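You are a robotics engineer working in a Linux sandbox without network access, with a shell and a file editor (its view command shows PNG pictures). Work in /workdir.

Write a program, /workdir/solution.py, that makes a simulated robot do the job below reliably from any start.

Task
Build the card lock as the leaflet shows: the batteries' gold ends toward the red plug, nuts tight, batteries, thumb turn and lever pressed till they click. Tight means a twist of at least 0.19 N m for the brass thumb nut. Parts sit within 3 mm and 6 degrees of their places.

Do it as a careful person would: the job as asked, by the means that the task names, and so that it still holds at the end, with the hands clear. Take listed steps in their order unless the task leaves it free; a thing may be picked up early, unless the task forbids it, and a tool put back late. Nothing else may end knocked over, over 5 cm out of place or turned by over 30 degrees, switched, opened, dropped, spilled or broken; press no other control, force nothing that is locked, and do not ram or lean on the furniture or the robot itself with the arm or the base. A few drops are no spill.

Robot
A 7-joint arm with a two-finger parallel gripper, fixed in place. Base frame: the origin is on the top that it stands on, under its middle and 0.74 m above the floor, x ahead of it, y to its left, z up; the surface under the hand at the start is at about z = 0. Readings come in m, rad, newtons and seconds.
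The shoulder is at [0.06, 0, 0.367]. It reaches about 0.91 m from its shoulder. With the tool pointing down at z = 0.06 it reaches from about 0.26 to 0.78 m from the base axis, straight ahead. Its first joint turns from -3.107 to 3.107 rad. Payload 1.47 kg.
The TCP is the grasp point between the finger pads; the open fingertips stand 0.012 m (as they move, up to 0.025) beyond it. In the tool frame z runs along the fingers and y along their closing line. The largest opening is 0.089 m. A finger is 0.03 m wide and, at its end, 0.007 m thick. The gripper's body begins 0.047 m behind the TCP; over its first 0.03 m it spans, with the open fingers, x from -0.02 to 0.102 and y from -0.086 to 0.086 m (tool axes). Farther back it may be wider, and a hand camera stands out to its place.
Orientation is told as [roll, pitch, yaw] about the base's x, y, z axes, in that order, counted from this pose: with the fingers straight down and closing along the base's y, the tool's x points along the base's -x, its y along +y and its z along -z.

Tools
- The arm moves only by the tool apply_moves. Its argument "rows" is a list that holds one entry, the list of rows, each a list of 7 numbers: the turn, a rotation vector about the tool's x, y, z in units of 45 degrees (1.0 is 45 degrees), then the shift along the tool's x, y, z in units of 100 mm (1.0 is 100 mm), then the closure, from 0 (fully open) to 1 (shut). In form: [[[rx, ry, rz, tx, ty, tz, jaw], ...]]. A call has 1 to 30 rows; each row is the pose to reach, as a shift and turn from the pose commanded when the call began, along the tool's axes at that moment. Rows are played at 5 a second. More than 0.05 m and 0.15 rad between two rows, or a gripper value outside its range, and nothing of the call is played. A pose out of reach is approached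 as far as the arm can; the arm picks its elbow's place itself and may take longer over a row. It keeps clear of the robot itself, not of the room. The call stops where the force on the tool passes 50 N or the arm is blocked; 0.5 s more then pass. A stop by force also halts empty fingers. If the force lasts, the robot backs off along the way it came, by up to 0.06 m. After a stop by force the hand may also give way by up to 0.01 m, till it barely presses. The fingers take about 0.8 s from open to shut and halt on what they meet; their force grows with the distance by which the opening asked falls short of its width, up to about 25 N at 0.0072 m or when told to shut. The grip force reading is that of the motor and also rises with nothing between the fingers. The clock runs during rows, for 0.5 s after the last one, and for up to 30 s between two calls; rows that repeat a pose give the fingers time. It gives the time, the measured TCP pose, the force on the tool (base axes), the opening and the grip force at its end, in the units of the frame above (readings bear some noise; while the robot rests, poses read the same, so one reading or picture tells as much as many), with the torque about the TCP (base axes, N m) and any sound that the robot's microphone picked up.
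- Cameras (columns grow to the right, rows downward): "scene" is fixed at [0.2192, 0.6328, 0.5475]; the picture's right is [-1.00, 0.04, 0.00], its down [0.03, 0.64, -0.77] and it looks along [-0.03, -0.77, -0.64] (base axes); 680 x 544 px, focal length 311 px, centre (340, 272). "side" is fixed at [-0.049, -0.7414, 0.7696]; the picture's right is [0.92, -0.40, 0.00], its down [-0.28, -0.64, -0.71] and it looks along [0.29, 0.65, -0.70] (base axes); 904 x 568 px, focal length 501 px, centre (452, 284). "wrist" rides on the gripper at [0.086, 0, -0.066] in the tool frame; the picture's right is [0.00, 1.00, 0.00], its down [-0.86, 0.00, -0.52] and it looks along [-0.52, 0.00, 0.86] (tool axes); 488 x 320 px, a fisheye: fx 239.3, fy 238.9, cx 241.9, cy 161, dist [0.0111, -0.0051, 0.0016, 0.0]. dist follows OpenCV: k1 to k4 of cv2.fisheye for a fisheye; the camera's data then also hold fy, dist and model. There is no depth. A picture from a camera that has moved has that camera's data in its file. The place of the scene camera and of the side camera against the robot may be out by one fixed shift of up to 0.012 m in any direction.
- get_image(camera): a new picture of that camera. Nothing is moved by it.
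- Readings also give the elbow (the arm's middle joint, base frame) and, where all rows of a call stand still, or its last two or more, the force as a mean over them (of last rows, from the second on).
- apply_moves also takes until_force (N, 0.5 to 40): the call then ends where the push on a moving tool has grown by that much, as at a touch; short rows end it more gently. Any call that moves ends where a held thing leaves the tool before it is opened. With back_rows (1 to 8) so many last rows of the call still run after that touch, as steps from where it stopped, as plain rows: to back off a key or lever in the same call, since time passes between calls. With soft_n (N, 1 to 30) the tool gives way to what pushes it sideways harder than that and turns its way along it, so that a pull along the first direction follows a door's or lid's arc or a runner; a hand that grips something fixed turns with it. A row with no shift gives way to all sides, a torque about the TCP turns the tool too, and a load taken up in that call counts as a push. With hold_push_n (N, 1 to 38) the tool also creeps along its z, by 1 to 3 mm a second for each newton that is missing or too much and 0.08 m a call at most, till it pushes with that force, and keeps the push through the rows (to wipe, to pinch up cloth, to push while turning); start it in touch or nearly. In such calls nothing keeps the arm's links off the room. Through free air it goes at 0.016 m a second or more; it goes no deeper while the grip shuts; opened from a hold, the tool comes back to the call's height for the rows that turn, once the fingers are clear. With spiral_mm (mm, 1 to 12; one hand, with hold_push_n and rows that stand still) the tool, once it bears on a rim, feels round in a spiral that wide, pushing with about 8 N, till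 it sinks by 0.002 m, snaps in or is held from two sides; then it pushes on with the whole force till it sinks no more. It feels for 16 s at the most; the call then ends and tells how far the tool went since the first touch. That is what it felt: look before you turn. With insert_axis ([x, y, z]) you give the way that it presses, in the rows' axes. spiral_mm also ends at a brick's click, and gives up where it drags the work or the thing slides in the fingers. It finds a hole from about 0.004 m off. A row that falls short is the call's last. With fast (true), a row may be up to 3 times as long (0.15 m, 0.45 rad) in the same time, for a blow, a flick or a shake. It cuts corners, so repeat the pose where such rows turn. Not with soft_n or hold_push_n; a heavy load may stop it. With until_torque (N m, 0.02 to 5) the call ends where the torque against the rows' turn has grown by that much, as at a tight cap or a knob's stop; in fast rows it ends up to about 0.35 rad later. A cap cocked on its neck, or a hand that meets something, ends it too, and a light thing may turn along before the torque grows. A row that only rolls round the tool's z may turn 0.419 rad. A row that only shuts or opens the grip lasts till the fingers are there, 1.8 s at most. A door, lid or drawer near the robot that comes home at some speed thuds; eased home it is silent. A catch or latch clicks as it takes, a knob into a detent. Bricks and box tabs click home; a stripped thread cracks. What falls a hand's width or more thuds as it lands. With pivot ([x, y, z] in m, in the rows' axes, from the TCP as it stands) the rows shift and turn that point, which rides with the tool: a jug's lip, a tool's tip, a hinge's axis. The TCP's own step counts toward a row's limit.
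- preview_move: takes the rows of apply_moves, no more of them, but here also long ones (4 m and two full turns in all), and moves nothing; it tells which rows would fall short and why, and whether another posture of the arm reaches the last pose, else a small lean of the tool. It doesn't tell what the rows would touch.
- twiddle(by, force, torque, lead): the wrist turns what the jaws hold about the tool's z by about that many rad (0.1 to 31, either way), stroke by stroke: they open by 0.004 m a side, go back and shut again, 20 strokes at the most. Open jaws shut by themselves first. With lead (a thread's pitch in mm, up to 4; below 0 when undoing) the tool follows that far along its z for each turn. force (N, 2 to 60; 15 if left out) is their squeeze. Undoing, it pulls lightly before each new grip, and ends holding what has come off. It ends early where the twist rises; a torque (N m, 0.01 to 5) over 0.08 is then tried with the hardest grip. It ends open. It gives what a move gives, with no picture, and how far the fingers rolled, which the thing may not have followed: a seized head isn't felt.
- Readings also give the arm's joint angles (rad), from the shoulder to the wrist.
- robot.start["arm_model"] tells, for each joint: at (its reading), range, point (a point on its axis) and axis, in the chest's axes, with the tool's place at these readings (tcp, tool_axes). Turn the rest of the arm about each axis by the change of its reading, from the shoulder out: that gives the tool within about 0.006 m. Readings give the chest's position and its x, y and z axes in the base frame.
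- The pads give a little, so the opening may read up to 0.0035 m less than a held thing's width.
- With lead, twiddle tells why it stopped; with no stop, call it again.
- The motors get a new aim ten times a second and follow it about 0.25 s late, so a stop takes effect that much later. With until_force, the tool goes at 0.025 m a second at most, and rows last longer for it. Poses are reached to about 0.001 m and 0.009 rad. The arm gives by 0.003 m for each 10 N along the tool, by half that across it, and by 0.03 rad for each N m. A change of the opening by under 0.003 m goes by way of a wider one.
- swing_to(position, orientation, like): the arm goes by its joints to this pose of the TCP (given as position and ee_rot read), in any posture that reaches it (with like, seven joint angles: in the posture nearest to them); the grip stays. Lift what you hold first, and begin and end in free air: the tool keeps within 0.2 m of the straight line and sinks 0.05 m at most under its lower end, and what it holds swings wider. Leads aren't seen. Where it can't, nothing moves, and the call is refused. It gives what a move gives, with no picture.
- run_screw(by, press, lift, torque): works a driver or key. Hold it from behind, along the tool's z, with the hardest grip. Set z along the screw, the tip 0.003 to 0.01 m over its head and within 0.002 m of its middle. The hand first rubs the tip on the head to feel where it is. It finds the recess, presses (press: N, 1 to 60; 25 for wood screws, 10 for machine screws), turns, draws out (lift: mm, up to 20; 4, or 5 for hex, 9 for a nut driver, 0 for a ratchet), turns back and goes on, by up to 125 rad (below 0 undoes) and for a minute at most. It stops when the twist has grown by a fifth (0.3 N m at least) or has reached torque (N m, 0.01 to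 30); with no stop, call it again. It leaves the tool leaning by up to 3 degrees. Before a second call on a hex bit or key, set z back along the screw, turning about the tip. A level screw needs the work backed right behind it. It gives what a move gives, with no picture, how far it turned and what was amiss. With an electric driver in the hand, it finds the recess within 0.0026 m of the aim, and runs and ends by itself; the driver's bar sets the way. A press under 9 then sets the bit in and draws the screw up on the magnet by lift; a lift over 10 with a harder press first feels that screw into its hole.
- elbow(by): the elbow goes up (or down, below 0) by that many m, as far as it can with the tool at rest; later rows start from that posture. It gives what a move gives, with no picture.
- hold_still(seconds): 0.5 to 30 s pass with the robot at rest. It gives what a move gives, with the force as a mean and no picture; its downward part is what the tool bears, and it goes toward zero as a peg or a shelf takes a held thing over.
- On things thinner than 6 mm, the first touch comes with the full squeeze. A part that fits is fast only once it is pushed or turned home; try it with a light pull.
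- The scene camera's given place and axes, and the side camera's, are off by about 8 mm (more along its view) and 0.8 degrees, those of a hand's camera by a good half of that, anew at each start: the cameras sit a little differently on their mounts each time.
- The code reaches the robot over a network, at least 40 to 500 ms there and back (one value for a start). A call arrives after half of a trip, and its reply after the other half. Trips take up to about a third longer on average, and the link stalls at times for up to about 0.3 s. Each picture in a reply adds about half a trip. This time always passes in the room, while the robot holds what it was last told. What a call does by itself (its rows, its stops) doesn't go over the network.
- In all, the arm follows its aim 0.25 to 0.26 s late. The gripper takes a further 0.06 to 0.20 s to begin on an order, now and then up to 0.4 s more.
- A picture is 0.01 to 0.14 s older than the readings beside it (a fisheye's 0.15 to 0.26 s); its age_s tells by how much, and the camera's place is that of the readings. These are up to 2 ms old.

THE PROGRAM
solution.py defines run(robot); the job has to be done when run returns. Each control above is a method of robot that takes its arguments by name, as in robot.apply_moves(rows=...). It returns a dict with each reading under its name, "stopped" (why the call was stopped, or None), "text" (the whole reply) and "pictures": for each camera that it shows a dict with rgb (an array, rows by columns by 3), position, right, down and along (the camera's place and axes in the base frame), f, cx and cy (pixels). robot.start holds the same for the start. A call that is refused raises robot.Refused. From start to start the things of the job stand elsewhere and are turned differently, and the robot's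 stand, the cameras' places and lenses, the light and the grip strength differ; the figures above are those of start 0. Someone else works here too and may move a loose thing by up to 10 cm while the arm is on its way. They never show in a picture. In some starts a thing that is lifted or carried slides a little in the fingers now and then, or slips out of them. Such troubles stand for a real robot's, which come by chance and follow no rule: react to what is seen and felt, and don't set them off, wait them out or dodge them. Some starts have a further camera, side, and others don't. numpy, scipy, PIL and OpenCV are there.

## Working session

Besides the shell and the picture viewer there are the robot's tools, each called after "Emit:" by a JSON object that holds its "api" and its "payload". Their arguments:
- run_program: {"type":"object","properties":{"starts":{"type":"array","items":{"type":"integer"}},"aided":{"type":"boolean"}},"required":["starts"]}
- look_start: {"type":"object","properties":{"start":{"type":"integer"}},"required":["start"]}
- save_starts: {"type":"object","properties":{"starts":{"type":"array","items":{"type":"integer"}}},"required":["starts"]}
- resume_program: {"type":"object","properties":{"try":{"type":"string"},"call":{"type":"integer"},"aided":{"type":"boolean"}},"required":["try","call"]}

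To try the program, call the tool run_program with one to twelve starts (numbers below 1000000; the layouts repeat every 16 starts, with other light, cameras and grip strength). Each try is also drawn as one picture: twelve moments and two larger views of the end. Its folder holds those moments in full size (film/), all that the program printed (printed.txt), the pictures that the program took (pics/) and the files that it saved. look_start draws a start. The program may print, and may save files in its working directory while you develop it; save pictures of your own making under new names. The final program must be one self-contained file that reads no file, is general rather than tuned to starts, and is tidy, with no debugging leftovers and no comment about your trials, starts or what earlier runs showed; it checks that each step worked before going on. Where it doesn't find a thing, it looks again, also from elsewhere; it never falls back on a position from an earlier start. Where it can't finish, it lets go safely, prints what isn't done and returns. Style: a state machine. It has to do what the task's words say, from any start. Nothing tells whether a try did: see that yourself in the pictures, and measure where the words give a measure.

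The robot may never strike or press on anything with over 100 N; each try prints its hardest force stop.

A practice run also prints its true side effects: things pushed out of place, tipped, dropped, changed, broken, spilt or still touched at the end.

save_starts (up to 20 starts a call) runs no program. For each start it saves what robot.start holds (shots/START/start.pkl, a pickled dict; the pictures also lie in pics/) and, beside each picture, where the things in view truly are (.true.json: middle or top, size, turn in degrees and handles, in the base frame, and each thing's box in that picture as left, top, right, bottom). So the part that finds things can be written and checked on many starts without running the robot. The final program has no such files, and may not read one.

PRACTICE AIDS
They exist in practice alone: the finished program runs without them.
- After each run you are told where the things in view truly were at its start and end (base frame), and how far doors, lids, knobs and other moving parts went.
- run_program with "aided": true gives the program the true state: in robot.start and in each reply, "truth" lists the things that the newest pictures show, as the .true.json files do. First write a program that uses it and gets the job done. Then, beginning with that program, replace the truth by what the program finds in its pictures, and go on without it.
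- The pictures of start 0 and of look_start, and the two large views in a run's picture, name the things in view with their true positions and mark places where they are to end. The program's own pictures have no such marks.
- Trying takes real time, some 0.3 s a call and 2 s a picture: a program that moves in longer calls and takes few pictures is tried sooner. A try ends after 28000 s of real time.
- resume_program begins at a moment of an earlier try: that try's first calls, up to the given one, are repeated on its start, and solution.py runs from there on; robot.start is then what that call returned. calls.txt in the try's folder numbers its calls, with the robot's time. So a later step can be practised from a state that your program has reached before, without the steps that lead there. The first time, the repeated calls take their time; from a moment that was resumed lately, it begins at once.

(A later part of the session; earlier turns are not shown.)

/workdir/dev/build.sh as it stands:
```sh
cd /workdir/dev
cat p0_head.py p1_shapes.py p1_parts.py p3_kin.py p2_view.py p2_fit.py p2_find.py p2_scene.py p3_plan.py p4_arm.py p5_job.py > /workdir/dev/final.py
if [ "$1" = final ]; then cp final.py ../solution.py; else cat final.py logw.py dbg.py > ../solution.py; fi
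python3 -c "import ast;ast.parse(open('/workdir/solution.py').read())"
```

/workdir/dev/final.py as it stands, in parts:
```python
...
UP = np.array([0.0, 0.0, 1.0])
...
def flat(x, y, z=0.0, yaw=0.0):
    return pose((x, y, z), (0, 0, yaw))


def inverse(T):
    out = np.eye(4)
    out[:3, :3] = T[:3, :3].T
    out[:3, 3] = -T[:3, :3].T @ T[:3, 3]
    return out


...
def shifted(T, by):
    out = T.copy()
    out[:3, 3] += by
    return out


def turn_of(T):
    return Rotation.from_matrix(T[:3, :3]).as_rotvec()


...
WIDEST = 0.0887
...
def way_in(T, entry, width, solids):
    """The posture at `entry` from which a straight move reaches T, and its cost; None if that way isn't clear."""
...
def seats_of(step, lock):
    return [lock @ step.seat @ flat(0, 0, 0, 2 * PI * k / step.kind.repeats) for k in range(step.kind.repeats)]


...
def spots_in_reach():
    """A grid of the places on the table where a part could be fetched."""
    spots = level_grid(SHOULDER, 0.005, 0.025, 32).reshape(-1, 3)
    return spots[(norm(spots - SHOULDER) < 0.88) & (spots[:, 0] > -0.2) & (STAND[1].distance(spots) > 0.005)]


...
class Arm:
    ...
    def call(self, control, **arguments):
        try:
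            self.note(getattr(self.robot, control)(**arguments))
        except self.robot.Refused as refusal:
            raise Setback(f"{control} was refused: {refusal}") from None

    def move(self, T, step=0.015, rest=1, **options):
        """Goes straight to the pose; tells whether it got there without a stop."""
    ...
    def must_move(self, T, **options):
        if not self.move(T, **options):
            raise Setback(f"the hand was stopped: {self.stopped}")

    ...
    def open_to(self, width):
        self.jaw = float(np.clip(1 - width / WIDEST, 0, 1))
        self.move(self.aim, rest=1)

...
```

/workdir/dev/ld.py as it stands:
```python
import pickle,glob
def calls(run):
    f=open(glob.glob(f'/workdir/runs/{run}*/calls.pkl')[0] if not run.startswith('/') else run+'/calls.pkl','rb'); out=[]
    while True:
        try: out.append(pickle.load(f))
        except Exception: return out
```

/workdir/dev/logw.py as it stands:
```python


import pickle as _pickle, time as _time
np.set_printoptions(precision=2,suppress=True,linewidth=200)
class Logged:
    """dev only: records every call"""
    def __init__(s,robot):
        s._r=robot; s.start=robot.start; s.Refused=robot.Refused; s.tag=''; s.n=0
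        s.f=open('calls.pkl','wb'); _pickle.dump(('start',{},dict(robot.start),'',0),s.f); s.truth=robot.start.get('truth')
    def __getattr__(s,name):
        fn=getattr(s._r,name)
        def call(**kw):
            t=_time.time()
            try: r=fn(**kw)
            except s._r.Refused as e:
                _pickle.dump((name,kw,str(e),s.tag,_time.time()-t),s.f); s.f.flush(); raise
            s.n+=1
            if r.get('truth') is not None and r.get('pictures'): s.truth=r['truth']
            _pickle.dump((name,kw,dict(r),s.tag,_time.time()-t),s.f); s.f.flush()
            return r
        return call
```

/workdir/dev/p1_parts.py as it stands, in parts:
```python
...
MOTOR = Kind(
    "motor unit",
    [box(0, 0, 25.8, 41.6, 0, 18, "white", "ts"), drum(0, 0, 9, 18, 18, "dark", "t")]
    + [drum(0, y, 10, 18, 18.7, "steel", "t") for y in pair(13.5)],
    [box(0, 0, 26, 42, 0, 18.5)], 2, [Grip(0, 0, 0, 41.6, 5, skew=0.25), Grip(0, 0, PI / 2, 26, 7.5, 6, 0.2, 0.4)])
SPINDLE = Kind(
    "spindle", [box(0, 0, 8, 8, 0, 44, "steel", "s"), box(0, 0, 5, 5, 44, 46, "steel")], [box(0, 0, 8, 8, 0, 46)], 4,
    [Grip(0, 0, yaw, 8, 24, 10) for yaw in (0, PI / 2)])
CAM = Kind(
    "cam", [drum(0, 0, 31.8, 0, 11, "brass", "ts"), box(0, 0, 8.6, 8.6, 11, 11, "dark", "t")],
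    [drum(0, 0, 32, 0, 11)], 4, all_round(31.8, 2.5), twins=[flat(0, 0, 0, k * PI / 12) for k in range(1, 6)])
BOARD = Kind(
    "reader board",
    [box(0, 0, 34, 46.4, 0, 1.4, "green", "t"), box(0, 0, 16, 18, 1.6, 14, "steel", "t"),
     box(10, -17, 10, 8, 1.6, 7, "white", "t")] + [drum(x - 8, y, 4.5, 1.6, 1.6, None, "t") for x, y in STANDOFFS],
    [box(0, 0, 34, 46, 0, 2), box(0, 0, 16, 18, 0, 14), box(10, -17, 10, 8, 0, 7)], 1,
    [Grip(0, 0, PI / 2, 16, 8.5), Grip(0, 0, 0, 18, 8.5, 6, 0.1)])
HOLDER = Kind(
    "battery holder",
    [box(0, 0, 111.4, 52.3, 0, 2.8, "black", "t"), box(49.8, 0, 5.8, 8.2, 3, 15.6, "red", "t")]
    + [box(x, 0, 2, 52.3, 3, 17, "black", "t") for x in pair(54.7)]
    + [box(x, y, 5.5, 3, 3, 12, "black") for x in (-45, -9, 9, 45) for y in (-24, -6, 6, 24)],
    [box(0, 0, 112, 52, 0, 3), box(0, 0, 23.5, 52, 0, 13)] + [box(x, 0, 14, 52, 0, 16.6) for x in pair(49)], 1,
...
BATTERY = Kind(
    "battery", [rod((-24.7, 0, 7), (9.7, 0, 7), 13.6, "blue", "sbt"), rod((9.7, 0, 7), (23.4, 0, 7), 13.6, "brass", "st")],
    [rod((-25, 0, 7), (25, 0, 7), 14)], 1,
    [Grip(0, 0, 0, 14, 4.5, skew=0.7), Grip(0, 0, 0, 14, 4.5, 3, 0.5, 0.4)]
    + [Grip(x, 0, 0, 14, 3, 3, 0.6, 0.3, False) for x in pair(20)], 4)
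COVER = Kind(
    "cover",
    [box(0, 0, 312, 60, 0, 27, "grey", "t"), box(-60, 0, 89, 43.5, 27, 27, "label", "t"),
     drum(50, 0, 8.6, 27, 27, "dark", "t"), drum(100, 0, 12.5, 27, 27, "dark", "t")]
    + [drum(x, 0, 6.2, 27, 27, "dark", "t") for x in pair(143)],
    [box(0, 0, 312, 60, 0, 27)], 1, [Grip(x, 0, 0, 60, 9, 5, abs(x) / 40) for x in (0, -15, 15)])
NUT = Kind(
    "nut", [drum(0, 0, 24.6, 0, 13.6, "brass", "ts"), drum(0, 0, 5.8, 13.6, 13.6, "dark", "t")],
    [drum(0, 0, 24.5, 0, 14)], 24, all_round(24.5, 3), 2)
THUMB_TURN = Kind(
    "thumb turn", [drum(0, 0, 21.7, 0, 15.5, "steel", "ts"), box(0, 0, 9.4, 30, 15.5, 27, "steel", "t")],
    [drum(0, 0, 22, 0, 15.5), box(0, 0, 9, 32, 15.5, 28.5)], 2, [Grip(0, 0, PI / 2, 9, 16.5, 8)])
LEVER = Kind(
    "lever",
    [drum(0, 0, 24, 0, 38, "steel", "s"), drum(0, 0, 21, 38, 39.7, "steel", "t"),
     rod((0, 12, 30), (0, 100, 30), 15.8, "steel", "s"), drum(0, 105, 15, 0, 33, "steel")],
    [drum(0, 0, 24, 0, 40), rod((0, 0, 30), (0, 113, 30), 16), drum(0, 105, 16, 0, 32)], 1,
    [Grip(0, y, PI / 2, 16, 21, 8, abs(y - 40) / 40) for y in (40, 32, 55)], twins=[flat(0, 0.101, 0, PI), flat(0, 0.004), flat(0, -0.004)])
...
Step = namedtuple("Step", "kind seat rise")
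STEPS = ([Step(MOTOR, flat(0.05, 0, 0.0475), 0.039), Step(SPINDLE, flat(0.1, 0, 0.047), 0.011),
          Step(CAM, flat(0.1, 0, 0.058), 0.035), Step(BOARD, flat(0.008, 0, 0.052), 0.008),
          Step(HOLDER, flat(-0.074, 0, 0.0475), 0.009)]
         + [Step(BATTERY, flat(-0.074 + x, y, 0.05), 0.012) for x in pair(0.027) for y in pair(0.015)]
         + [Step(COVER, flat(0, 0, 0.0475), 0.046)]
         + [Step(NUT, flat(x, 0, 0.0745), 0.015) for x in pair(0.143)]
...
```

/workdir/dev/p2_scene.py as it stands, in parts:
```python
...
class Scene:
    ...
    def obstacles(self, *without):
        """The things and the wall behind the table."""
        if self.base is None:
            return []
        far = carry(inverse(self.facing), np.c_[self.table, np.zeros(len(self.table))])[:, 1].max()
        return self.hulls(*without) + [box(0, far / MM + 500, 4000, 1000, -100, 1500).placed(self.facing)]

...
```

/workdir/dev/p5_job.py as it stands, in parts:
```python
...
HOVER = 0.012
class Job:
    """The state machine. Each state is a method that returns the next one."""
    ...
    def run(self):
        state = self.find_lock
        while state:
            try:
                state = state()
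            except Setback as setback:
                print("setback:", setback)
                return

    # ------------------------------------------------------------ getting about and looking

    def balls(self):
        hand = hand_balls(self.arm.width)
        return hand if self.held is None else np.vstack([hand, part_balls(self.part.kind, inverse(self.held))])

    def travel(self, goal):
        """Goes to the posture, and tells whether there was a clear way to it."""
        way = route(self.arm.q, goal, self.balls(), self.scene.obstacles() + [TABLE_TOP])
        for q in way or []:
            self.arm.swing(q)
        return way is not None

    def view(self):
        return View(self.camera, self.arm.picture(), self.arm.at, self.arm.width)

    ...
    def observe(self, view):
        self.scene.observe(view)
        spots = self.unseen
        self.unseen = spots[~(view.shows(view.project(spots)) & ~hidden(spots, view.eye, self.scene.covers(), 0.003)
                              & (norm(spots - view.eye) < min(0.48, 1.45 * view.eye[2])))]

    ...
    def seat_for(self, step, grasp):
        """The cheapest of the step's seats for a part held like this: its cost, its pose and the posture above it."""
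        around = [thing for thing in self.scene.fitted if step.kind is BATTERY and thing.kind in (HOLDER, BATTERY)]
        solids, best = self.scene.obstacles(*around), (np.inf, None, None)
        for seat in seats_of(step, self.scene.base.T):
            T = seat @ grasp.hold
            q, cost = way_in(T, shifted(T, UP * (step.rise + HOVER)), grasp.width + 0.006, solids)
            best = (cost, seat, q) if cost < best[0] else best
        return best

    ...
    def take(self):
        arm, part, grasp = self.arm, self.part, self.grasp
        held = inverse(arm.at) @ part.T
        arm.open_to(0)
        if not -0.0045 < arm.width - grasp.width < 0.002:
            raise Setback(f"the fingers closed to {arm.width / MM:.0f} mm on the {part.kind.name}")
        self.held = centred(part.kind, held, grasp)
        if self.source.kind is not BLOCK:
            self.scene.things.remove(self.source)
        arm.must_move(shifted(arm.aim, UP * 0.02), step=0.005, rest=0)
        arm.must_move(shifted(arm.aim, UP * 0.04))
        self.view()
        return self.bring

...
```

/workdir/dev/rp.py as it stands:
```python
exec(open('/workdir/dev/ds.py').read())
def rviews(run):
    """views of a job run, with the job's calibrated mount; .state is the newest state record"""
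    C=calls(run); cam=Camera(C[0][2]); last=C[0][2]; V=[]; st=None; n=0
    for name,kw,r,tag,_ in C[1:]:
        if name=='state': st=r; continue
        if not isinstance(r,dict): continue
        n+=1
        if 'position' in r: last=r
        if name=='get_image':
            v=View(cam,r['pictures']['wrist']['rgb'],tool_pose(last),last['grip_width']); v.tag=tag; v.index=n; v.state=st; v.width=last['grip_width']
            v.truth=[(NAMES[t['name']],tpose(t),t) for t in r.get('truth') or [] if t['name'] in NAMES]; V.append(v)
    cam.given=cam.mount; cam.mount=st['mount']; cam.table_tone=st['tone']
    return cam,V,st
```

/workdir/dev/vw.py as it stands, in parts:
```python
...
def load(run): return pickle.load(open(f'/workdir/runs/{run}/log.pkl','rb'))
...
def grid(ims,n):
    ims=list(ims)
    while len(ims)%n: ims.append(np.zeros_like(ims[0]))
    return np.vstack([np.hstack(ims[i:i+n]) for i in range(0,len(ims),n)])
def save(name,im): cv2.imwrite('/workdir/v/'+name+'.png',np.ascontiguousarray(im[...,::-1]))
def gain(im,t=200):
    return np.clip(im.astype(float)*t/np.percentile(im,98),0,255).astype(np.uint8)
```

Emit:
{"api": "run_program", "payload": {"starts": [53,55], "aided": true}}

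```text
start 53: the program ran to its end; ended at 265 s after 153 calls; force stops 0; side effects: none; picture: runs/013_start53/film.png
truly, at the start (base frame, m): square spindle middle [0.236, -0.36, 0.027], turned -90.0 degrees; brass cam middle [0.504, -0.398, 0.006], turned 23.0 degrees; motor unit middle [0.088, -0.524, 0.009], turned -66.0 degrees; reader board middle [0.507, 0.335, 0.007], turned 168.0 degrees; battery holder middle [0.238, 0.31, 0.009], turned 96.0 degrees; lock cover middle [0.407, -0.137, 0.014], turned 81.0 degrees; blue battery middle [0.243, 0.144, 0.007], turned -22.0 degrees; blue battery middle [0.151, 0.237, 0.007], turned 137.0 degrees; blue battery middle [0.465, 0.225, 0.007], turned -124.0 degrees; blue battery middle [0.162, -0.129, 0.007], turned 29.0 degrees; brass thumb nut middle [0.425, 0.096, 0.007], turned 128.0 degrees; brass thumb nut middle [0.348, -0.615, 0.007], turned -97.0 degrees; thumb turn middle [0.099, -0.261, 0.014], turned -66.0 degrees; lever handle middle [0.219, -0.444, 0.02], turned -74.0 degrees; leaflet middle [0.587, -0.069, 0.133], turned -90.0 degrees
truly, at the end (base frame, m): square spindle middle [0.276, -0.2, 0.07], turned 180.0 degrees; brass cam middle [0.276, -0.2, 0.064], turned -1.0 degrees; motor unit middle [0.276, -0.15, 0.056], turned -90.0 degrees; reader board middle [0.276, -0.108, 0.059], turned -90.0 degrees; battery holder middle [0.322, 0.257, 0.017], turned 156.0 degrees; lock cover middle [0.407, -0.137, 0.014], turned 81.0 degrees; blue battery middle [0.243, 0.144, 0.007], turned -22.0 degrees; blue battery middle [0.151, 0.237, 0.007], turned 137.0 degrees; blue battery middle [0.465, 0.225, 0.007], turned -124.0 degrees; blue battery middle [0.162,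 -0.129, 0.007], turned 29.0 degrees; brass thumb nut middle [0.425, 0.096, 0.007], turned 128.0 degrees; brass thumb nut middle [0.348, -0.615, 0.007], turned -97.0 degrees; thumb turn middle [0.099, -0.261, 0.014], turned -66.0 degrees; lever handle middle [0.219, -0.444, 0.02], turned -74.0 degrees; leaflet middle [0.587, -0.069, 0.133], turned -90.0 degrees
setback: the arm was stopped: the held thing left the tool; the commanded pose is now the measured one

start 55: the program ran to its end; ended at 241 s after 166 calls; force stops 0; side effects: none; picture: runs/013_start55/film.png
truly, at the start (base frame, m): square spindle middle [0.236, -0.46, 0.027], turned -90.0 degrees; brass cam middle [0.294, -0.563, 0.006], turned 25.0 degrees; motor unit middle [0.162, -0.543, 0.009], turned -13.0 degrees; reader board middle [0.471, 0.183, 0.007], turned -163.0 degrees; battery holder middle [0.221, 0.315, 0.009], turned 97.0 degrees; lock cover middle [0.397, -0.238, 0.014], turned 95.0 degrees; blue battery middle [0.44, 0.112, 0.007], turned 158.0 degrees; blue battery middle [0.407, -0.036, 0.007], turned 130.0 degrees; blue battery middle [0.172, -0.006, 0.007], turned 58.0 degrees; blue battery middle [0.399, -0.006, 0.007], turned 1.0 degrees; brass thumb nut middle [0.533, 0.077, 0.007], turned 61.0 degrees; brass thumb nut middle [0.329, -0.665, 0.007], turned 18.0 degrees; thumb turn middle [0.127, -0.615, 0.014], turned 137.0 degrees; lever handle middle [0.115, -0.292, 0.02], turned 178.0 degrees; leaflet middle [0.572, -0.278, 0.133], turned -94.0 degrees
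truly, at the end (base frame, m): square spindle middle [0.276, -0.3, 0.07], turned 90.0 degrees; brass cam middle [0.276, -0.3, 0.064], turned -89.0 degrees; motor unit middle [0.277, -0.25, 0.056], turned 90.0 degrees; reader board middle [0.276, -0.208, 0.059], turned -90.0 degrees; battery holder middle [0.276, -0.126, 0.056], turned -90.0 degrees; lock cover middle [0.397, -0.238, 0.014], turned 95.0 degrees; blue battery middle [0.44, 0.112, 0.007], turned 158.0 degrees; blue battery middle [0.407, -0.036, 0.007], turned 130.0 degrees; blue battery middle [0.172, -0.006, 0.007], turned 58.0 degrees; blue battery middle [0.399, -0.006, 0.007], turned 1.0 degrees; brass thumb nut middle [0.533, 0.077, 0.007], turned 61.0 degrees; brass thumb nut middle [0.329, -0.665, 0.007], turned 18.0 degrees; thumb turn middle [0.127, -0.615, 0.014], turned 137.0 degrees; lever handle middle [0.115, -0.292, 0.02], turned 178.0 degrees; leaflet middle [0.572, -0.278, 0.133], turned -94.0 degrees
setback: no grasp for the battery
```

```bash
cd /workdir && cut -c1-220 runs/013_start53/log.txt | grep -v "survey" | sed "s/{'mean force[^}]*}//" | head -90
```

```text
#0 find_lock motor unit
    #1 t1 z313.3 F[-0. -0. -1.] w88.8  
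#6 calibrate motor unit
#38 choose motor unit
#41 approach motor unit
    #42 t89 z88.4 F[ 0. -0. -0.] w53.9  
    #44 t92 z88.4 F[ 0. -0. -1.] w53.9  
#44 choose motor unit
#45 approach motor unit
    #46 t94 z88.3 F[-1.  0.  0.] w53.9  
#52 take motor unit
    #53 t105 z29.1 F[1. 1. 2.] w41.7  
#56 bring motor unit
    #59 t115 z127.0 F[ 0.  0. -0.] w41.7 d[ 0.9  0.7 50.5] r[ 4. -4.  2.]  
#60 insert motor unit
    #61 t117 z122.3 F[-0.  0.  1.] w41.7 d[ 0.2 -1.2 45.8] r[-7.  5.  2.]  
    #62 t118 z117.0 F[ 0.  0. -1.] w41.7 d[ 0.3  0.3 40.5] r[ 3. -4.  1.]  
    #63 t125 z76.1 F[-0. -0.  2.] w41.7 d[ 0.1 -0.2 -0.4] r[ 3. -4.  1.]  
    #64 t126 z76.1 F[-0.  0.  2.] w41.7 d[-0.1 -0.4 -0.4] r[ 3. -2.  1.] stopped in row 2: the force on the tool changed by as much as was asked; the commanded pose now lies on the row's line, as far along as the tool go
#65 release motor unit
    #66 t128 z76.0 F[-0. -0.  0.] w48.9 d[-0.1 -0.3 -0.5] r[ 3. -2.  1.]  
    #67 t130 z126.7 F[ 0. -1.  1.] w48.9  
#68 choose spindle
#69 approach spindle
    #70 t135 z112.7 F[0. 0. 0.] w28.5  
#76 take spindle
    #77 t145 z52.4 F[ 1. -0. -0.] w8.1  
#80 bring spindle
    #84 t155 z118.8 F[-0. -1.  1.] w8.1 d[ 0.6  0.6 23.3] r[-0. -2. -2.]  
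#85 insert spindle
    #86 t157 z112.2 F[-0.  0.  0.] w8.1 d[ 0.1 -0.6 16.7] r[-0. -2. -2.]  
    #87 t158 z109.0 F[0. 0. 0.] w8.1 d[-0.3  0.6 13.5] r[-0. -2. -2.]  
    #88 t161 z96.5 F[0. 0. 0.] w8.1 d[0.6 0.  1. ] r[-0. -2. -2.] stopped in row 10: the force on the tool changed by as much as was asked; the commanded pose now lies on the row's line, as far along as the tool got {'st
#89 release spindle
    #90 t163 z96.5 F[-1.  0.  0.] w15.9 d[0.2 0.  1. ] r[-0.  4.  3.]  
    #91 t165 z146.2 F[0. 0. 1.] w15.9  
#92 choose cam
#93 approach cam
    #94 t170 z86.9 F[-0.  0.  0.] w44.0  
#100 take cam
    #101 t180 z27.6 F[-0.  0. -1.] w32.0  
#104 bring cam
    #106 t187 z132.3 F[ 0.  1. -0.] w32.0 d[ 0.1 -0.1 46.8] r[-2. -4. -1.]  
#107 insert cam
    #108 t189 z126.4 F[-0. -0. -1.] w32.0 d[ 0.1  0.3 40.9] r[ 3.  5. -1.]  
    #109 t190 z123.0 F[ 1. -1.  0.] w32.0 d[-0.1  0.1 37.5] r[ 3.  3. -3.]  
    #110 t197 z85.6 F[ 0. -0. -0.] w32.0 d[ 0.5 -0.4  0.1] r[-4. -6. -3.] stopped in row 27: the force on the tool changed by as much as was asked; the commanded pose now lies on the row's line, as far along as the tool 
#111 release cam
    #112 t198 z85.5 F[-1.  0. -1.] w39.7 d[ 0.4 -0.4  0. ] r[-4. -6.  6.]  
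    #113 t200 z134.6 F[-0. -0. -0.] w39.7  
#114 choose reader board
#117 approach reader board
    #118 t208 z93.7 F[ 1. -0. -0.] w27.7  
#124 take reader board
    #125 t218 z33.8 F[0. 0. 0.] w16.1  
#128 bring reader board
    #131 t229 z105.5 F[2. 0. 1.] w16.1 d[-0.2  0.1 19.9] r[-2.  2. -1.]  
#132 insert reader board
    #133 t230 z99.8 F[-0. -0.  0.] w16.1 d[-0.5  0.1 14.2] r[ 0.  2. -1.]  
    #134 t232 z95.3 F[ 0. -1.  1.] w16.1 d[ 0.7 -0.2  9.7] r[-2.  2. -1.]  
    #135 t235 z85.6 F[-1. -0.  0.] w16.1 d[ 0.1 -0.   0. ] r[ 0. -5.  5.] stopped in row 9: the force on the tool changed by as much as was asked; the commanded pose now lies on the row's line, as far along as the tool g
#136 release reader board
    #137 t236 z85.4 F[-1.  2.  0.] w24.1 d[ 0.1 -0.1 -0.2] r[ 0. -7.  5.]  
    #138 t238 z135.3 F[ 0. -1.  1.] w24.1  
#139 choose battery holder
#141 approach battery holder
    #142 t246 z83.6 F[-0.  0.  1.] w64.0  
#148 take battery holder
    #149 t257 z22.9 F[-0.  1.  1.] w52.1  
#152 bring battery holder
    #153 t265 z146.9 F[-0.  1. -0.] w0.0 d[-166.   108.7   76.7] r[    1.     2. -1457.] the held thing left the tool; the commanded pose is now the measured one 
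  SETBACK the arm was stopped: the held thing left the tool; the commanded pose is now the measured one
```

View /workdir/runs/013_start53/film.png

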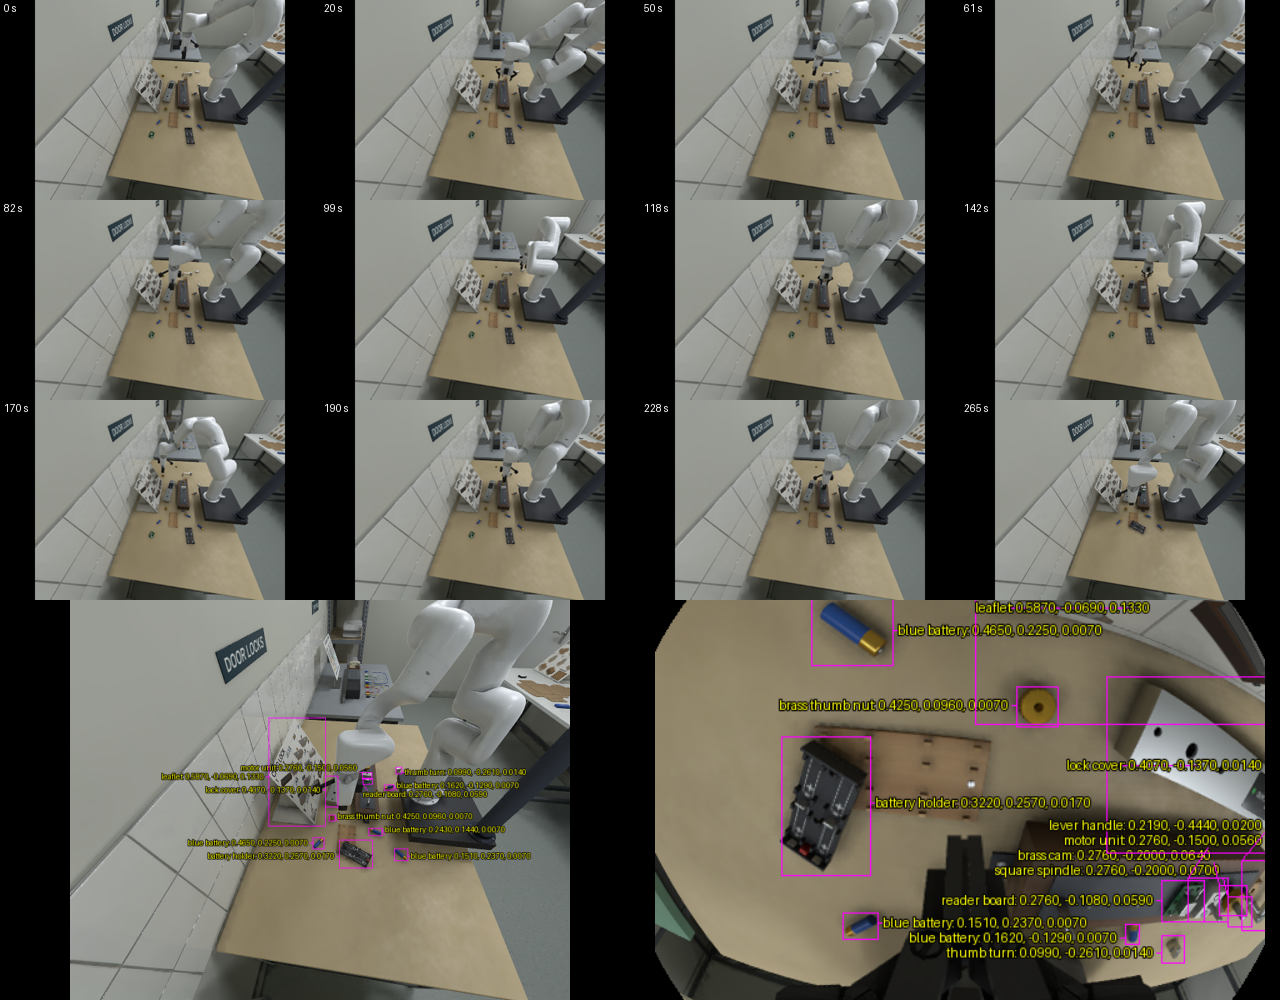

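```bash
cd /workdir && grep -v "survey" runs/013_start55/log.txt | sed "s/{'mean force[^}]*}//; s/the force on the tool changed by as much as was asked.*{/TOUCH {/" | cut -c1-200 | grep -A6 " insert" | grep -v "^--"; cat runs/013_start53/calls.txt | sed -n 148,154p | cut -c1-250; cd dev; python3 -c "
from ld import *
C=calls('013_start53')
C=[c for c in C if c[0] not in('state',)]
for n in (64,88,153): print({k:v for k,v in C[n][2].items() if k not in ('truth','pictures','text','chest axes','joint angles','elbow','chest position')})
print(C[153][2]['truth'][0])
print(C[153][2]['text'][:1200])
"
```

```text
#61 insert motor unit
    #62 t93 z121.0 F[-0.  1. -0.] w42.3 d[ 0.   0.3 44.5] r[-2.  2. -1.]  
    #63 t94 z117.5 F[-0.  0. -1.] w42.3 d[ 0.1 -0.2 41. ] r[-2.  0. -1.]  
    #64 t101 z76.1 F[-0.  1.  0.] w42.3 d[-0.2 -0.8 -0.4] r[ 5. -4.  0.] stopped in row 30: TOUCH {'stopped in row 30': "the force on the tool changed by as much as was asked; the commanded pose now l
#65 release motor unit
    #66 t102 z76.1 F[0. 0. 0.] w49.6 d[-0.3 -0.8 -0.4] r[ 5. -4.  0.]  
    #67 t104 z125.6 F[ 0. -0. -0.] w49.6  
#85 insert spindle
    #86 t128 z112.4 F[-1.  0. -1.] w7.7 d[ 0.2 -0.7 17. ] r[-0.  0. -5.]  
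    #87 t130 z108.0 F[-1.  0. -1.] w7.7 d[ 0.4 -0.1 12.6] r[-0. -0.  4.]  
    #88 t133 z95.3 F[-0. -0.  0.] w7.7 d[-0.   0.4 -0.1] r[-0. -0.  4.] stopped in row 11: TOUCH {'stopped in row 11': "the force on the tool changed by as much as was asked; the commanded pose now li
#89 release spindle
    #90 t134 z95.3 F[ 0. -0. -0.] w16.1 d[-0.   0.4 -0.1] r[-0.  0. -3.]  
    #91 t136 z145.5 F[-0. -1.  0.] w16.1  
#108 insert cam
    #109 t160 z125.9 F[-0. -1. -0.] w31.8 d[ 0.5 -0.2 41. ] r[-3.  0. -3.]  
    #110 t161 z121.4 F[-0.  0. -1.] w31.8 d[-0.3  0.4 36.5] r[-1.  1.  4.]  
    #111 t167 z85.0 F[0. 1. 0.] w31.8 d[ 0.2 -0.1  0.1] r[ 0. -0. -5.] stopped in row 28: TOUCH {'stopped in row 28': "the force on the tool changed by as much as was asked; the commanded pose now lie
#112 release cam
    #113 t168 z84.9 F[-0. -0.  0.] w40.6 d[ 0.1 -0.1 -0. ] r[ 0. -0. -5.]  
    #114 t170 z134.7 F[ 1. -0. -0.] w40.2  
#133 insert reader board
    #134 t196 z99.9 F[-1. -0. -0.] w16.0 d[ 0.1  0.4 14.3] r[2. 2. 2.]  
    #135 t197 z95.0 F[-0. -0. -1.] w16.0 d[-0.4 -0.5  9.4] r[-2. -3. -3.]  
    #136 t200 z85.4 F[ 1. -1.  0.] w16.0 d[ 0.5  0.4 -0.2] r[-2. -3. -1.] stopped in row 9: TOUCH {'stopped in row 9': "the force on the tool changed by as much as was asked; the commanded pose now li
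#137 release reader board
    #138 t201 z85.4 F[-0.  0. -0.] w23.8 d[ 0.4  0.3 -0.2] r[-2. -3. -1.]  
    #139 t202 z135.8 F[-0. -0.  1.] w23.8  
#159 insert battery holder
    #160 t234 z85.8 F[-0.  0.  0.] w52.1 d[ 0.9  0.4 14.6] r[-0.  1.  4.]  
    #161 t235 z82.3 F[ 1. -0. -1.] w52.1 d[-0.7 -0.1 11.1] r[-0.  1.  4.]  
    #162 t237 z70.8 F[ 0. -0.  2.] w52.1 d[ 0.5  0.1 -0.4] r[-0. -0. -5.] stopped in row 10: TOUCH {'stopped in row 10': "the force on the tool changed by as much as was asked; the commanded pose now 
#163 release battery holder
    #164 t239 z70.8 F[-0.  0. -1.] w60.5 d[ 0.4 -0.  -0.4] r[-0. -0. -3.]  
    #165 t240 z120.2 F[-0.  0.  0.] w60.5  
148 255.4 s apply_moves
149 257.0 s apply_moves
150 258.6 s apply_moves
151 260.2 s apply_moves
152 260.4 s get_image
153 265.1 s swing_to
{'stopped': "stopped in row 2: the force on the tool changed by as much as was asked; the commanded pose now lies on the row's line, as far along as the tool got", 'time': 126.4, 'position': [0.2756, -0.1488, 0.0761], 'ee_rot': [-0.003, 0.002, 1.573], 'ft_force': [-0.2, 0.1, 2.5], 'wrist_torque': [0.02, 0.05, -0.02], 'grip_width': 0.0417, 'grip_force': 27.9, "joints allow a turn about the tool's z of": [2.967, -4.887], 'stopped in row 2': "the force on the tool changed by as much as was asked; the commanded pose now lies on the row's line, as far along as the tool got"}
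{'stopped': "stopped in row 10: the force on the tool changed by as much as was asked; the commanded pose now lies on the row's line, as far along as the tool got", 'time': 161.1, 'position': [0.2758, -0.2006, 0.0965], 'ee_rot': [-0.002, 0.0, 0.0], 'ft_force': [0.3, 0.4, 0.1], 'wrist_torque': [-0.01, -0.02, -0.06], 'grip_width': 0.0081, 'grip_force': 27.9, "joints allow a turn about the tool's z of": [0.698, -5.411], 'stopped in row 10': "the force on the tool changed by as much as was asked; the commanded pose now lies on the row's line, as far along as the tool got"}
{'stopped': 'the held thing left the tool; the commanded pose is now the measured one', 'time': 265.1, 'position': [0.384, 0.14, 0.1469], 'ee_rot': [-0.001, 0.002, -3.026], 'ft_force': [-0.2, 1.4, -0.3], 'wrist_torque': [-0.07, -0.03, 0.01], 'grip_width': 0.0, 'grip_force': 15.2}
{'name': 'square spindle', 'centre': [0.276, -0.2, 0.07], 'size': [0.008, 0.008, 0.046], 'yaw': 180.0, 'tilt': 0, 'foot_top_z': [0.047, 0.093]}
time: 265.1
position: [0.384, 0.14, 0.1469]
ee_rot: [-0.001, 0.002, -3.026]
ft_force: [-0.2, 1.4, -0.3]
wrist_torque: [-0.07, -0.03, 0.01]
grip_width: 0.0
grip_force: 15.2
joint angles: [0.602, -0.014, -0.195, 2.672, -0.003, 0.482, 0.295]
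elbow: [0.1042, 0.0184, 0.6612]
chest position: [-0.0001, -0.0001, 0.3669]
chest axes: [[1.0, -0.0001, 0.0], [0.0001, 1.0, 0.0], [0.0, 0.0, 1.0]]
stopped: the held thing left the tool; the commanded pose is now the measured one
```

```bash
cd /workdir/dev && cat vw.py | head -40; cat > t33.py <<'E'
exec(open('/workdir/dev/rp.py').read())
import sys
ims=[]
for run in sys.argv[1:]:
    cam,V,st=rviews(run)
    for v in V:
        if v.tag[0] in('take',):
            ims.append(gain(cv2.resize(v.rgb[100:320,112:372],None,fx=1.3,fy=1.3,interpolation=cv2.INTER_CUBIC),235))
            t=[x for x in v.truth if x[0].name==v.tag[1]]
            print(run,v.tag,v.index,[(x[2]['centre'],x[2]['tilt']) for x in t],v.tool[:3,3].round(4))
save(grid(ims,5))
E
python3 t33.py 013_start53 013_start55
```

```text
import pickle,cv2,numpy as np
def load(run): return pickle.load(open(f'/workdir/runs/{run}/log.pkl','rb'))
def project(P,X):
    X=np.asarray(X,float)-P['position']
    x=X@P['right']; y=X@P['down']; z=X@P['along']
    if P.get('model')=='fisheye':
        r=np.hypot(x,y)+1e-12; th=np.arctan2(r,z); k=P['dist']; t2=th*th
        td=th*(1+t2*(k[0]+t2*(k[1]+t2*(k[2]+t2*k[3]))))
        return np.stack([P['f']*td*x/r+P['cx'],P['fy']*td*y/r+P['cy']],-1)
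    return np.stack([P['f']*x/z+P['cx'],P['f']*y/z+P['cy']],-1)
def rect(P,o,u,v,w,h,res):
    a,b=np.meshgrid((np.arange(int(w/res))+.5)*res-w/2,(np.arange(int(h/res))+.5)*res-h/2)
    X=np.array(o)+a[...,None]*np.array(u)+b[...,None]*np.array(v)
    uv=project(P,X).astype(np.float32)
    return cv2.remap(P['rgb'],uv[...,0],uv[...,1],cv2.INTER_CUBIC)
def grid(ims,n):
    ims=list(ims)
    while len(ims)%n: ims.append(np.zeros_like(ims[0]))
    return np.vstack([np.hstack(ims[i:i+n]) for i in range(0,len(ims),n)])
def save(name,im): cv2.imwrite('/workdir/v/'+name+'.png',np.ascontiguousarray(im[...,::-1]))
def gain(im,t=200):
    return np.clip(im.astype(float)*t/np.percentile(im,98),0,255).astype(np.uint8)
013_start53 ('take', 'motor unit', 14) 56 [([0.015, -0.572, 0.069], 0)] [ 0.01 -0.57  0.09]
013_start53 ('take', 'spindle', 13) 80 [([0.236, -0.36, 0.086], 1)] [ 0.24 -0.36  0.11]
013_start53 ('take', 'cam', 12) 104 [([0.503, -0.397, 0.065], 0)] [ 0.5  -0.4   0.09]
013_start53 ('take', 'reader board', 11) 128 [([0.507, 0.335, 0.067], 0)] [0.51 0.33 0.09]
013_start53 ('take', 'battery holder', 10) 152 [([0.237, 0.311, 0.069], 0)] [0.24 0.31 0.08]
013_start55 ('take', 'motor unit', 14) 57 [([0.162, -0.543, 0.069], 0)] [ 0.16 -0.54  0.09]
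013_start55 ('take', 'spindle', 13) 81 [([0.236, -0.46, 0.087], 0)] [ 0.24 -0.46  0.11]
013_start55 ('take', 'cam', 12) 104 [([0.295, -0.564, 0.066], 0)] [ 0.29 -0.56  0.09]
013_start55 ('take', 'reader board', 11) 128 [([0.471, 0.182, 0.067], 0)] [0.47 0.18 0.09]
013_start55 ('take', 'battery holder', 10) 154 [([0.221, 0.314, 0.069], 0)] [0.22 0.31 0.08]Traceback (most recent call last):
  File "/workdir/dev/t33.py", line 11, in <module>
    save(grid(ims,5))
    ~~~~^^^^^^^^^^^^^
TypeError: save() missing 1 required positional argument: 'im'
```

```bash
cd /workdir/dev && sed -i "s/save(grid(ims,5))/save('a',grid(ims,5))/; /print(run/d" t33.py && python3 t33.py 013_start53 013_start55
```

```text
(no output)
```

View /workdir/v/a.png

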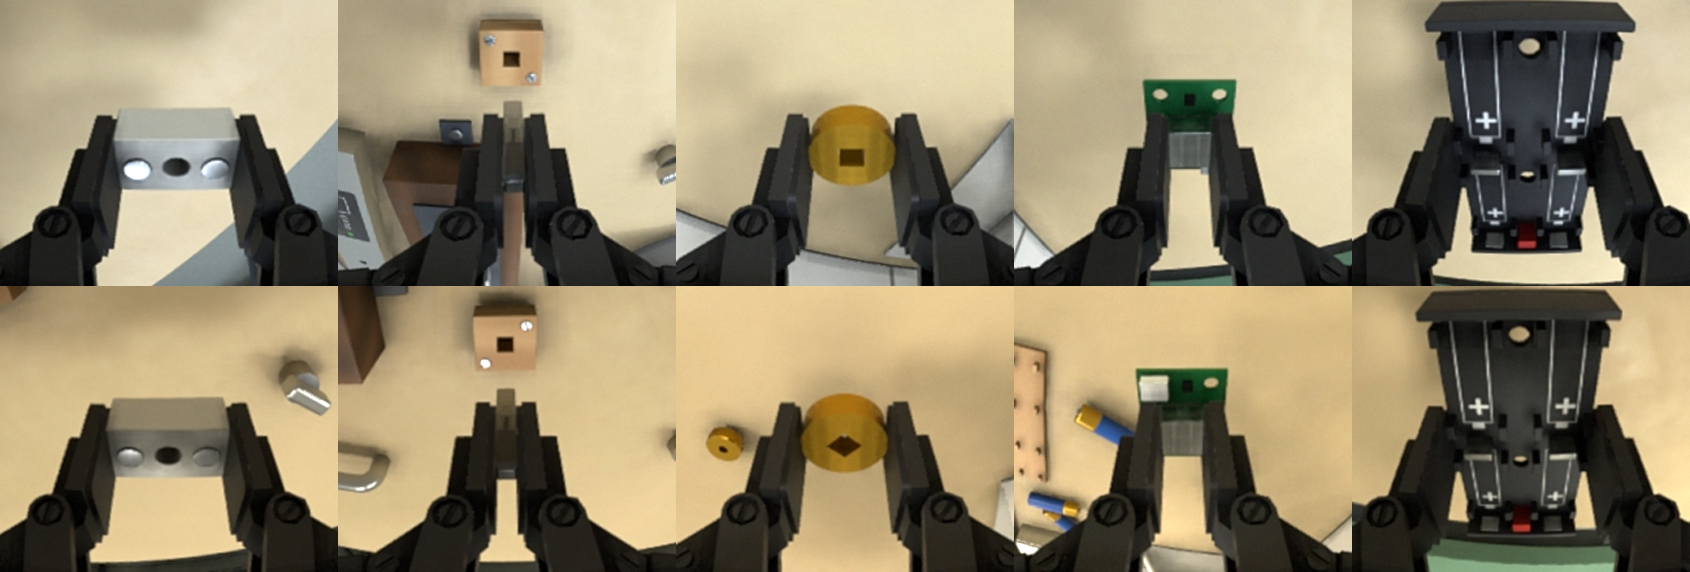

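```bash
cd /workdir/dev
python3 - <<'E'
s=open('p1_parts.py').read()
s=s.replace("flat(0.05, 0, 0.0475)","flat(0.05, 0, 0.047)").replace("flat(-0.074, 0, 0.0475)","flat(-0.074, 0, 0.047)").replace("flat(0, 0, 0.0475)","flat(0, 0, 0.047)").replace("0.0745","0.074")
open('p1_parts.py','w').write(s)
s=open('p5_job.py').read()
s=s.replace('''                print("setback:", setback)
                return
''','''                print("setback:", setback)
                self.setbacks += 1
                state = self.recover if self.setbacks < 8 and self.unseen is not None else None

    def recover(self):
        arm = self.arm
        if self.held is not None and arm.width > 0.004:
            return None
        self.held = None
        arm.move(shifted(arm.aim, UP * 0.05))
        arm.open_to(WIDEST)
        self.unseen = spots_in_reach()
        self.observe(self.view())
        return self.survey
''')
s=s.replace('''        around = [thing for thing in self.scene.fitted if step.kind is BATTERY and thing.kind in (HOLDER, BATTERY)]
        solids, best = self.scene.obstacles(*around), (np.inf, None, None)
        for seat in seats_of(step, self.scene.base.T):
            T = seat @ grasp.hold
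            q, cost = way_in(T, shifted(T, UP * (step.rise + HOVER)), grasp.width + 0.006, solids)
''','''        solids, best = self.scene.obstacles(), (np.inf, None, None)
        for seat in seats_of(step, self.scene.base.T):
            T = seat @ grasp.hold
            q, cost = way_in(shifted(T, UP * 0.011 * (step.kind is BATTERY)), shifted(T, UP * (step.rise + HOVER)), grasp.width + 0.006, solids)
''')
s=s.replace('''        arm.must_move(shifted(arm.aim, UP * 0.04))
        self.view()
''','''        arm.must_move(shifted(arm.aim, UP * 0.04))
''')
open('p5_job.py','w').write(s)
E
cat > dbg.py <<'E'


import os as _os, io as _io
_log=open('log.txt','w')
def _say(*a): print(*a,file=_log,flush=True)
_STD={'stopped','text','time','position','ee_rot','ft_force','wrist_torque','grip_width','grip_force','joint angles','elbow',"joints allow a turn about the tool's z of",'chest position','chest axes','truth','pictures','mean force'}
_NAMES={'square spindle':SPINDLE,'brass cam':CAM,'motor unit':MOTOR,'reader board':BOARD,'battery holder':HOLDER,'lock cover':COVER,'blue battery':BATTERY,'brass thumb nut':NUT,'thumb turn':THUMB_TURN,'lever handle':LEVER}
_G={k:v for k,v in globals().items() if isinstance(v,Kind) or (isinstance(v,type) and v.__module__==Job.__module__)}
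_G.update({f'step{i}':s for i,s in enumerate(STEPS)})
_IDS={id(v):k for k,v in _G.items()}
class _P(_pickle.Pickler):
    def persistent_id(s,o): return _IDS.get(id(o))
class _U(_pickle.Unpickler):
    def persistent_load(s,k): return _G[k]
def _snapshot(job,n,name):
    d={k:v for k,v in job.__dict__.items() if k not in('arm','camera','views') and not callable(v)}
    _os.makedirs('snap',exist_ok=True)
    with open(f'snap/{n}_{name}.pkl','wb') as f: _P(f).dump((d,job.camera.mount,job.camera.table_tone,job.arm.aim,job.arm.jaw))
def run(robot):
    robot=Logged(robot); first=None
    if robot.start['time']>0:
        src,n,first=open('/workdir/dev/resume.txt').read().split()
        start=_pickle.load(open(f'/workdir/runs/{src}/calls.pkl','rb'))[2]
        if 'pictures' not in start or not start['pictures']: start=_pickle.load(open(f'/workdir/runs/{src}/origin.pkl','rb'))
        _pickle.dump(start,open('origin.pkl','wb'))
        now=robot.start; robot.start=start; job=Job(robot)
        d,job.camera.mount,job.camera.table_tone,job.arm.aim,job.arm.jaw=_U(open(f'/workdir/runs/{src}/snap/{n}_{first}.pkl','rb')).load()
        job.__dict__.update(d); robot.n=int(n); job.arm.call('hold_still',seconds=0.5)
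    else: job=Job(robot)
    note=job.arm.note; cur=['']
    def noted(reply):
        note(reply); a=job.arm; extra={k:v for k,v in reply.items() if k not in _STD and not k.startswith('stopped in')}
        if cur[0] in _VERBOSE or a.stopped or extra:
            s=f'    #{robot.n} t{reply["time"]:.0f} z{a.at[2,3]*1e3:.1f} F{a.force.round()} w{a.width*1e3:.1f}'
            if job.target is not None and job.held is not None:
                D=inverse(job.target)@a.at@job.held; s+=f' d{(D[:3,3]*1e3).round(1)} r{(turn_of(D)*1e3).round()}'
            st=a.stopped or ''
            _say(s,'TOUCH' if 'by as much as was asked' in st else st[:150],extra or '')
    job.arm.note=noted
    def wrap_state(name):
        f=getattr(job,name)
        def g(*a,**k):
            cur[0]=name; kind=job.todo[0].kind.name if job.todo else ''; robot.tag=(name,kind,len(job.todo))
            _say(f'#{robot.n}',name,kind); _snapshot(job,robot.n,name)
            _pickle.dump(('state',{},dict(mount=job.camera.mount,tone=job.camera.table_tone,base=job.scene.base and job.scene.base.T,held=job.held,target=job.target,part=job.part and job.part.T,grasp=job.grasp and tuple(job.grasp),things=[(t.kind.name,t.T,t.grade,t.trust) for t in job.scene.things]),robot.tag,0),robot.f)
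            try: return f(*a,**k)
            except Setback as e: _say('  SETBACK',e); raise
        g.__name__=name; setattr(job,name,g)
    for name in _STATES: wrap_state(name)
    if first: job.find_lock=getattr(job,first)
    if _os.path.exists('/workdir/dev/exp.py') and first: exec(open('/workdir/dev/exp.py').read(),globals(),locals()); return
    job.run()
_STATES='find_lock calibrate survey choose approach take bring insert release recover'.split()
_VERBOSE=('insert','release')
E
bash build.sh
```

```text
(no output)
```

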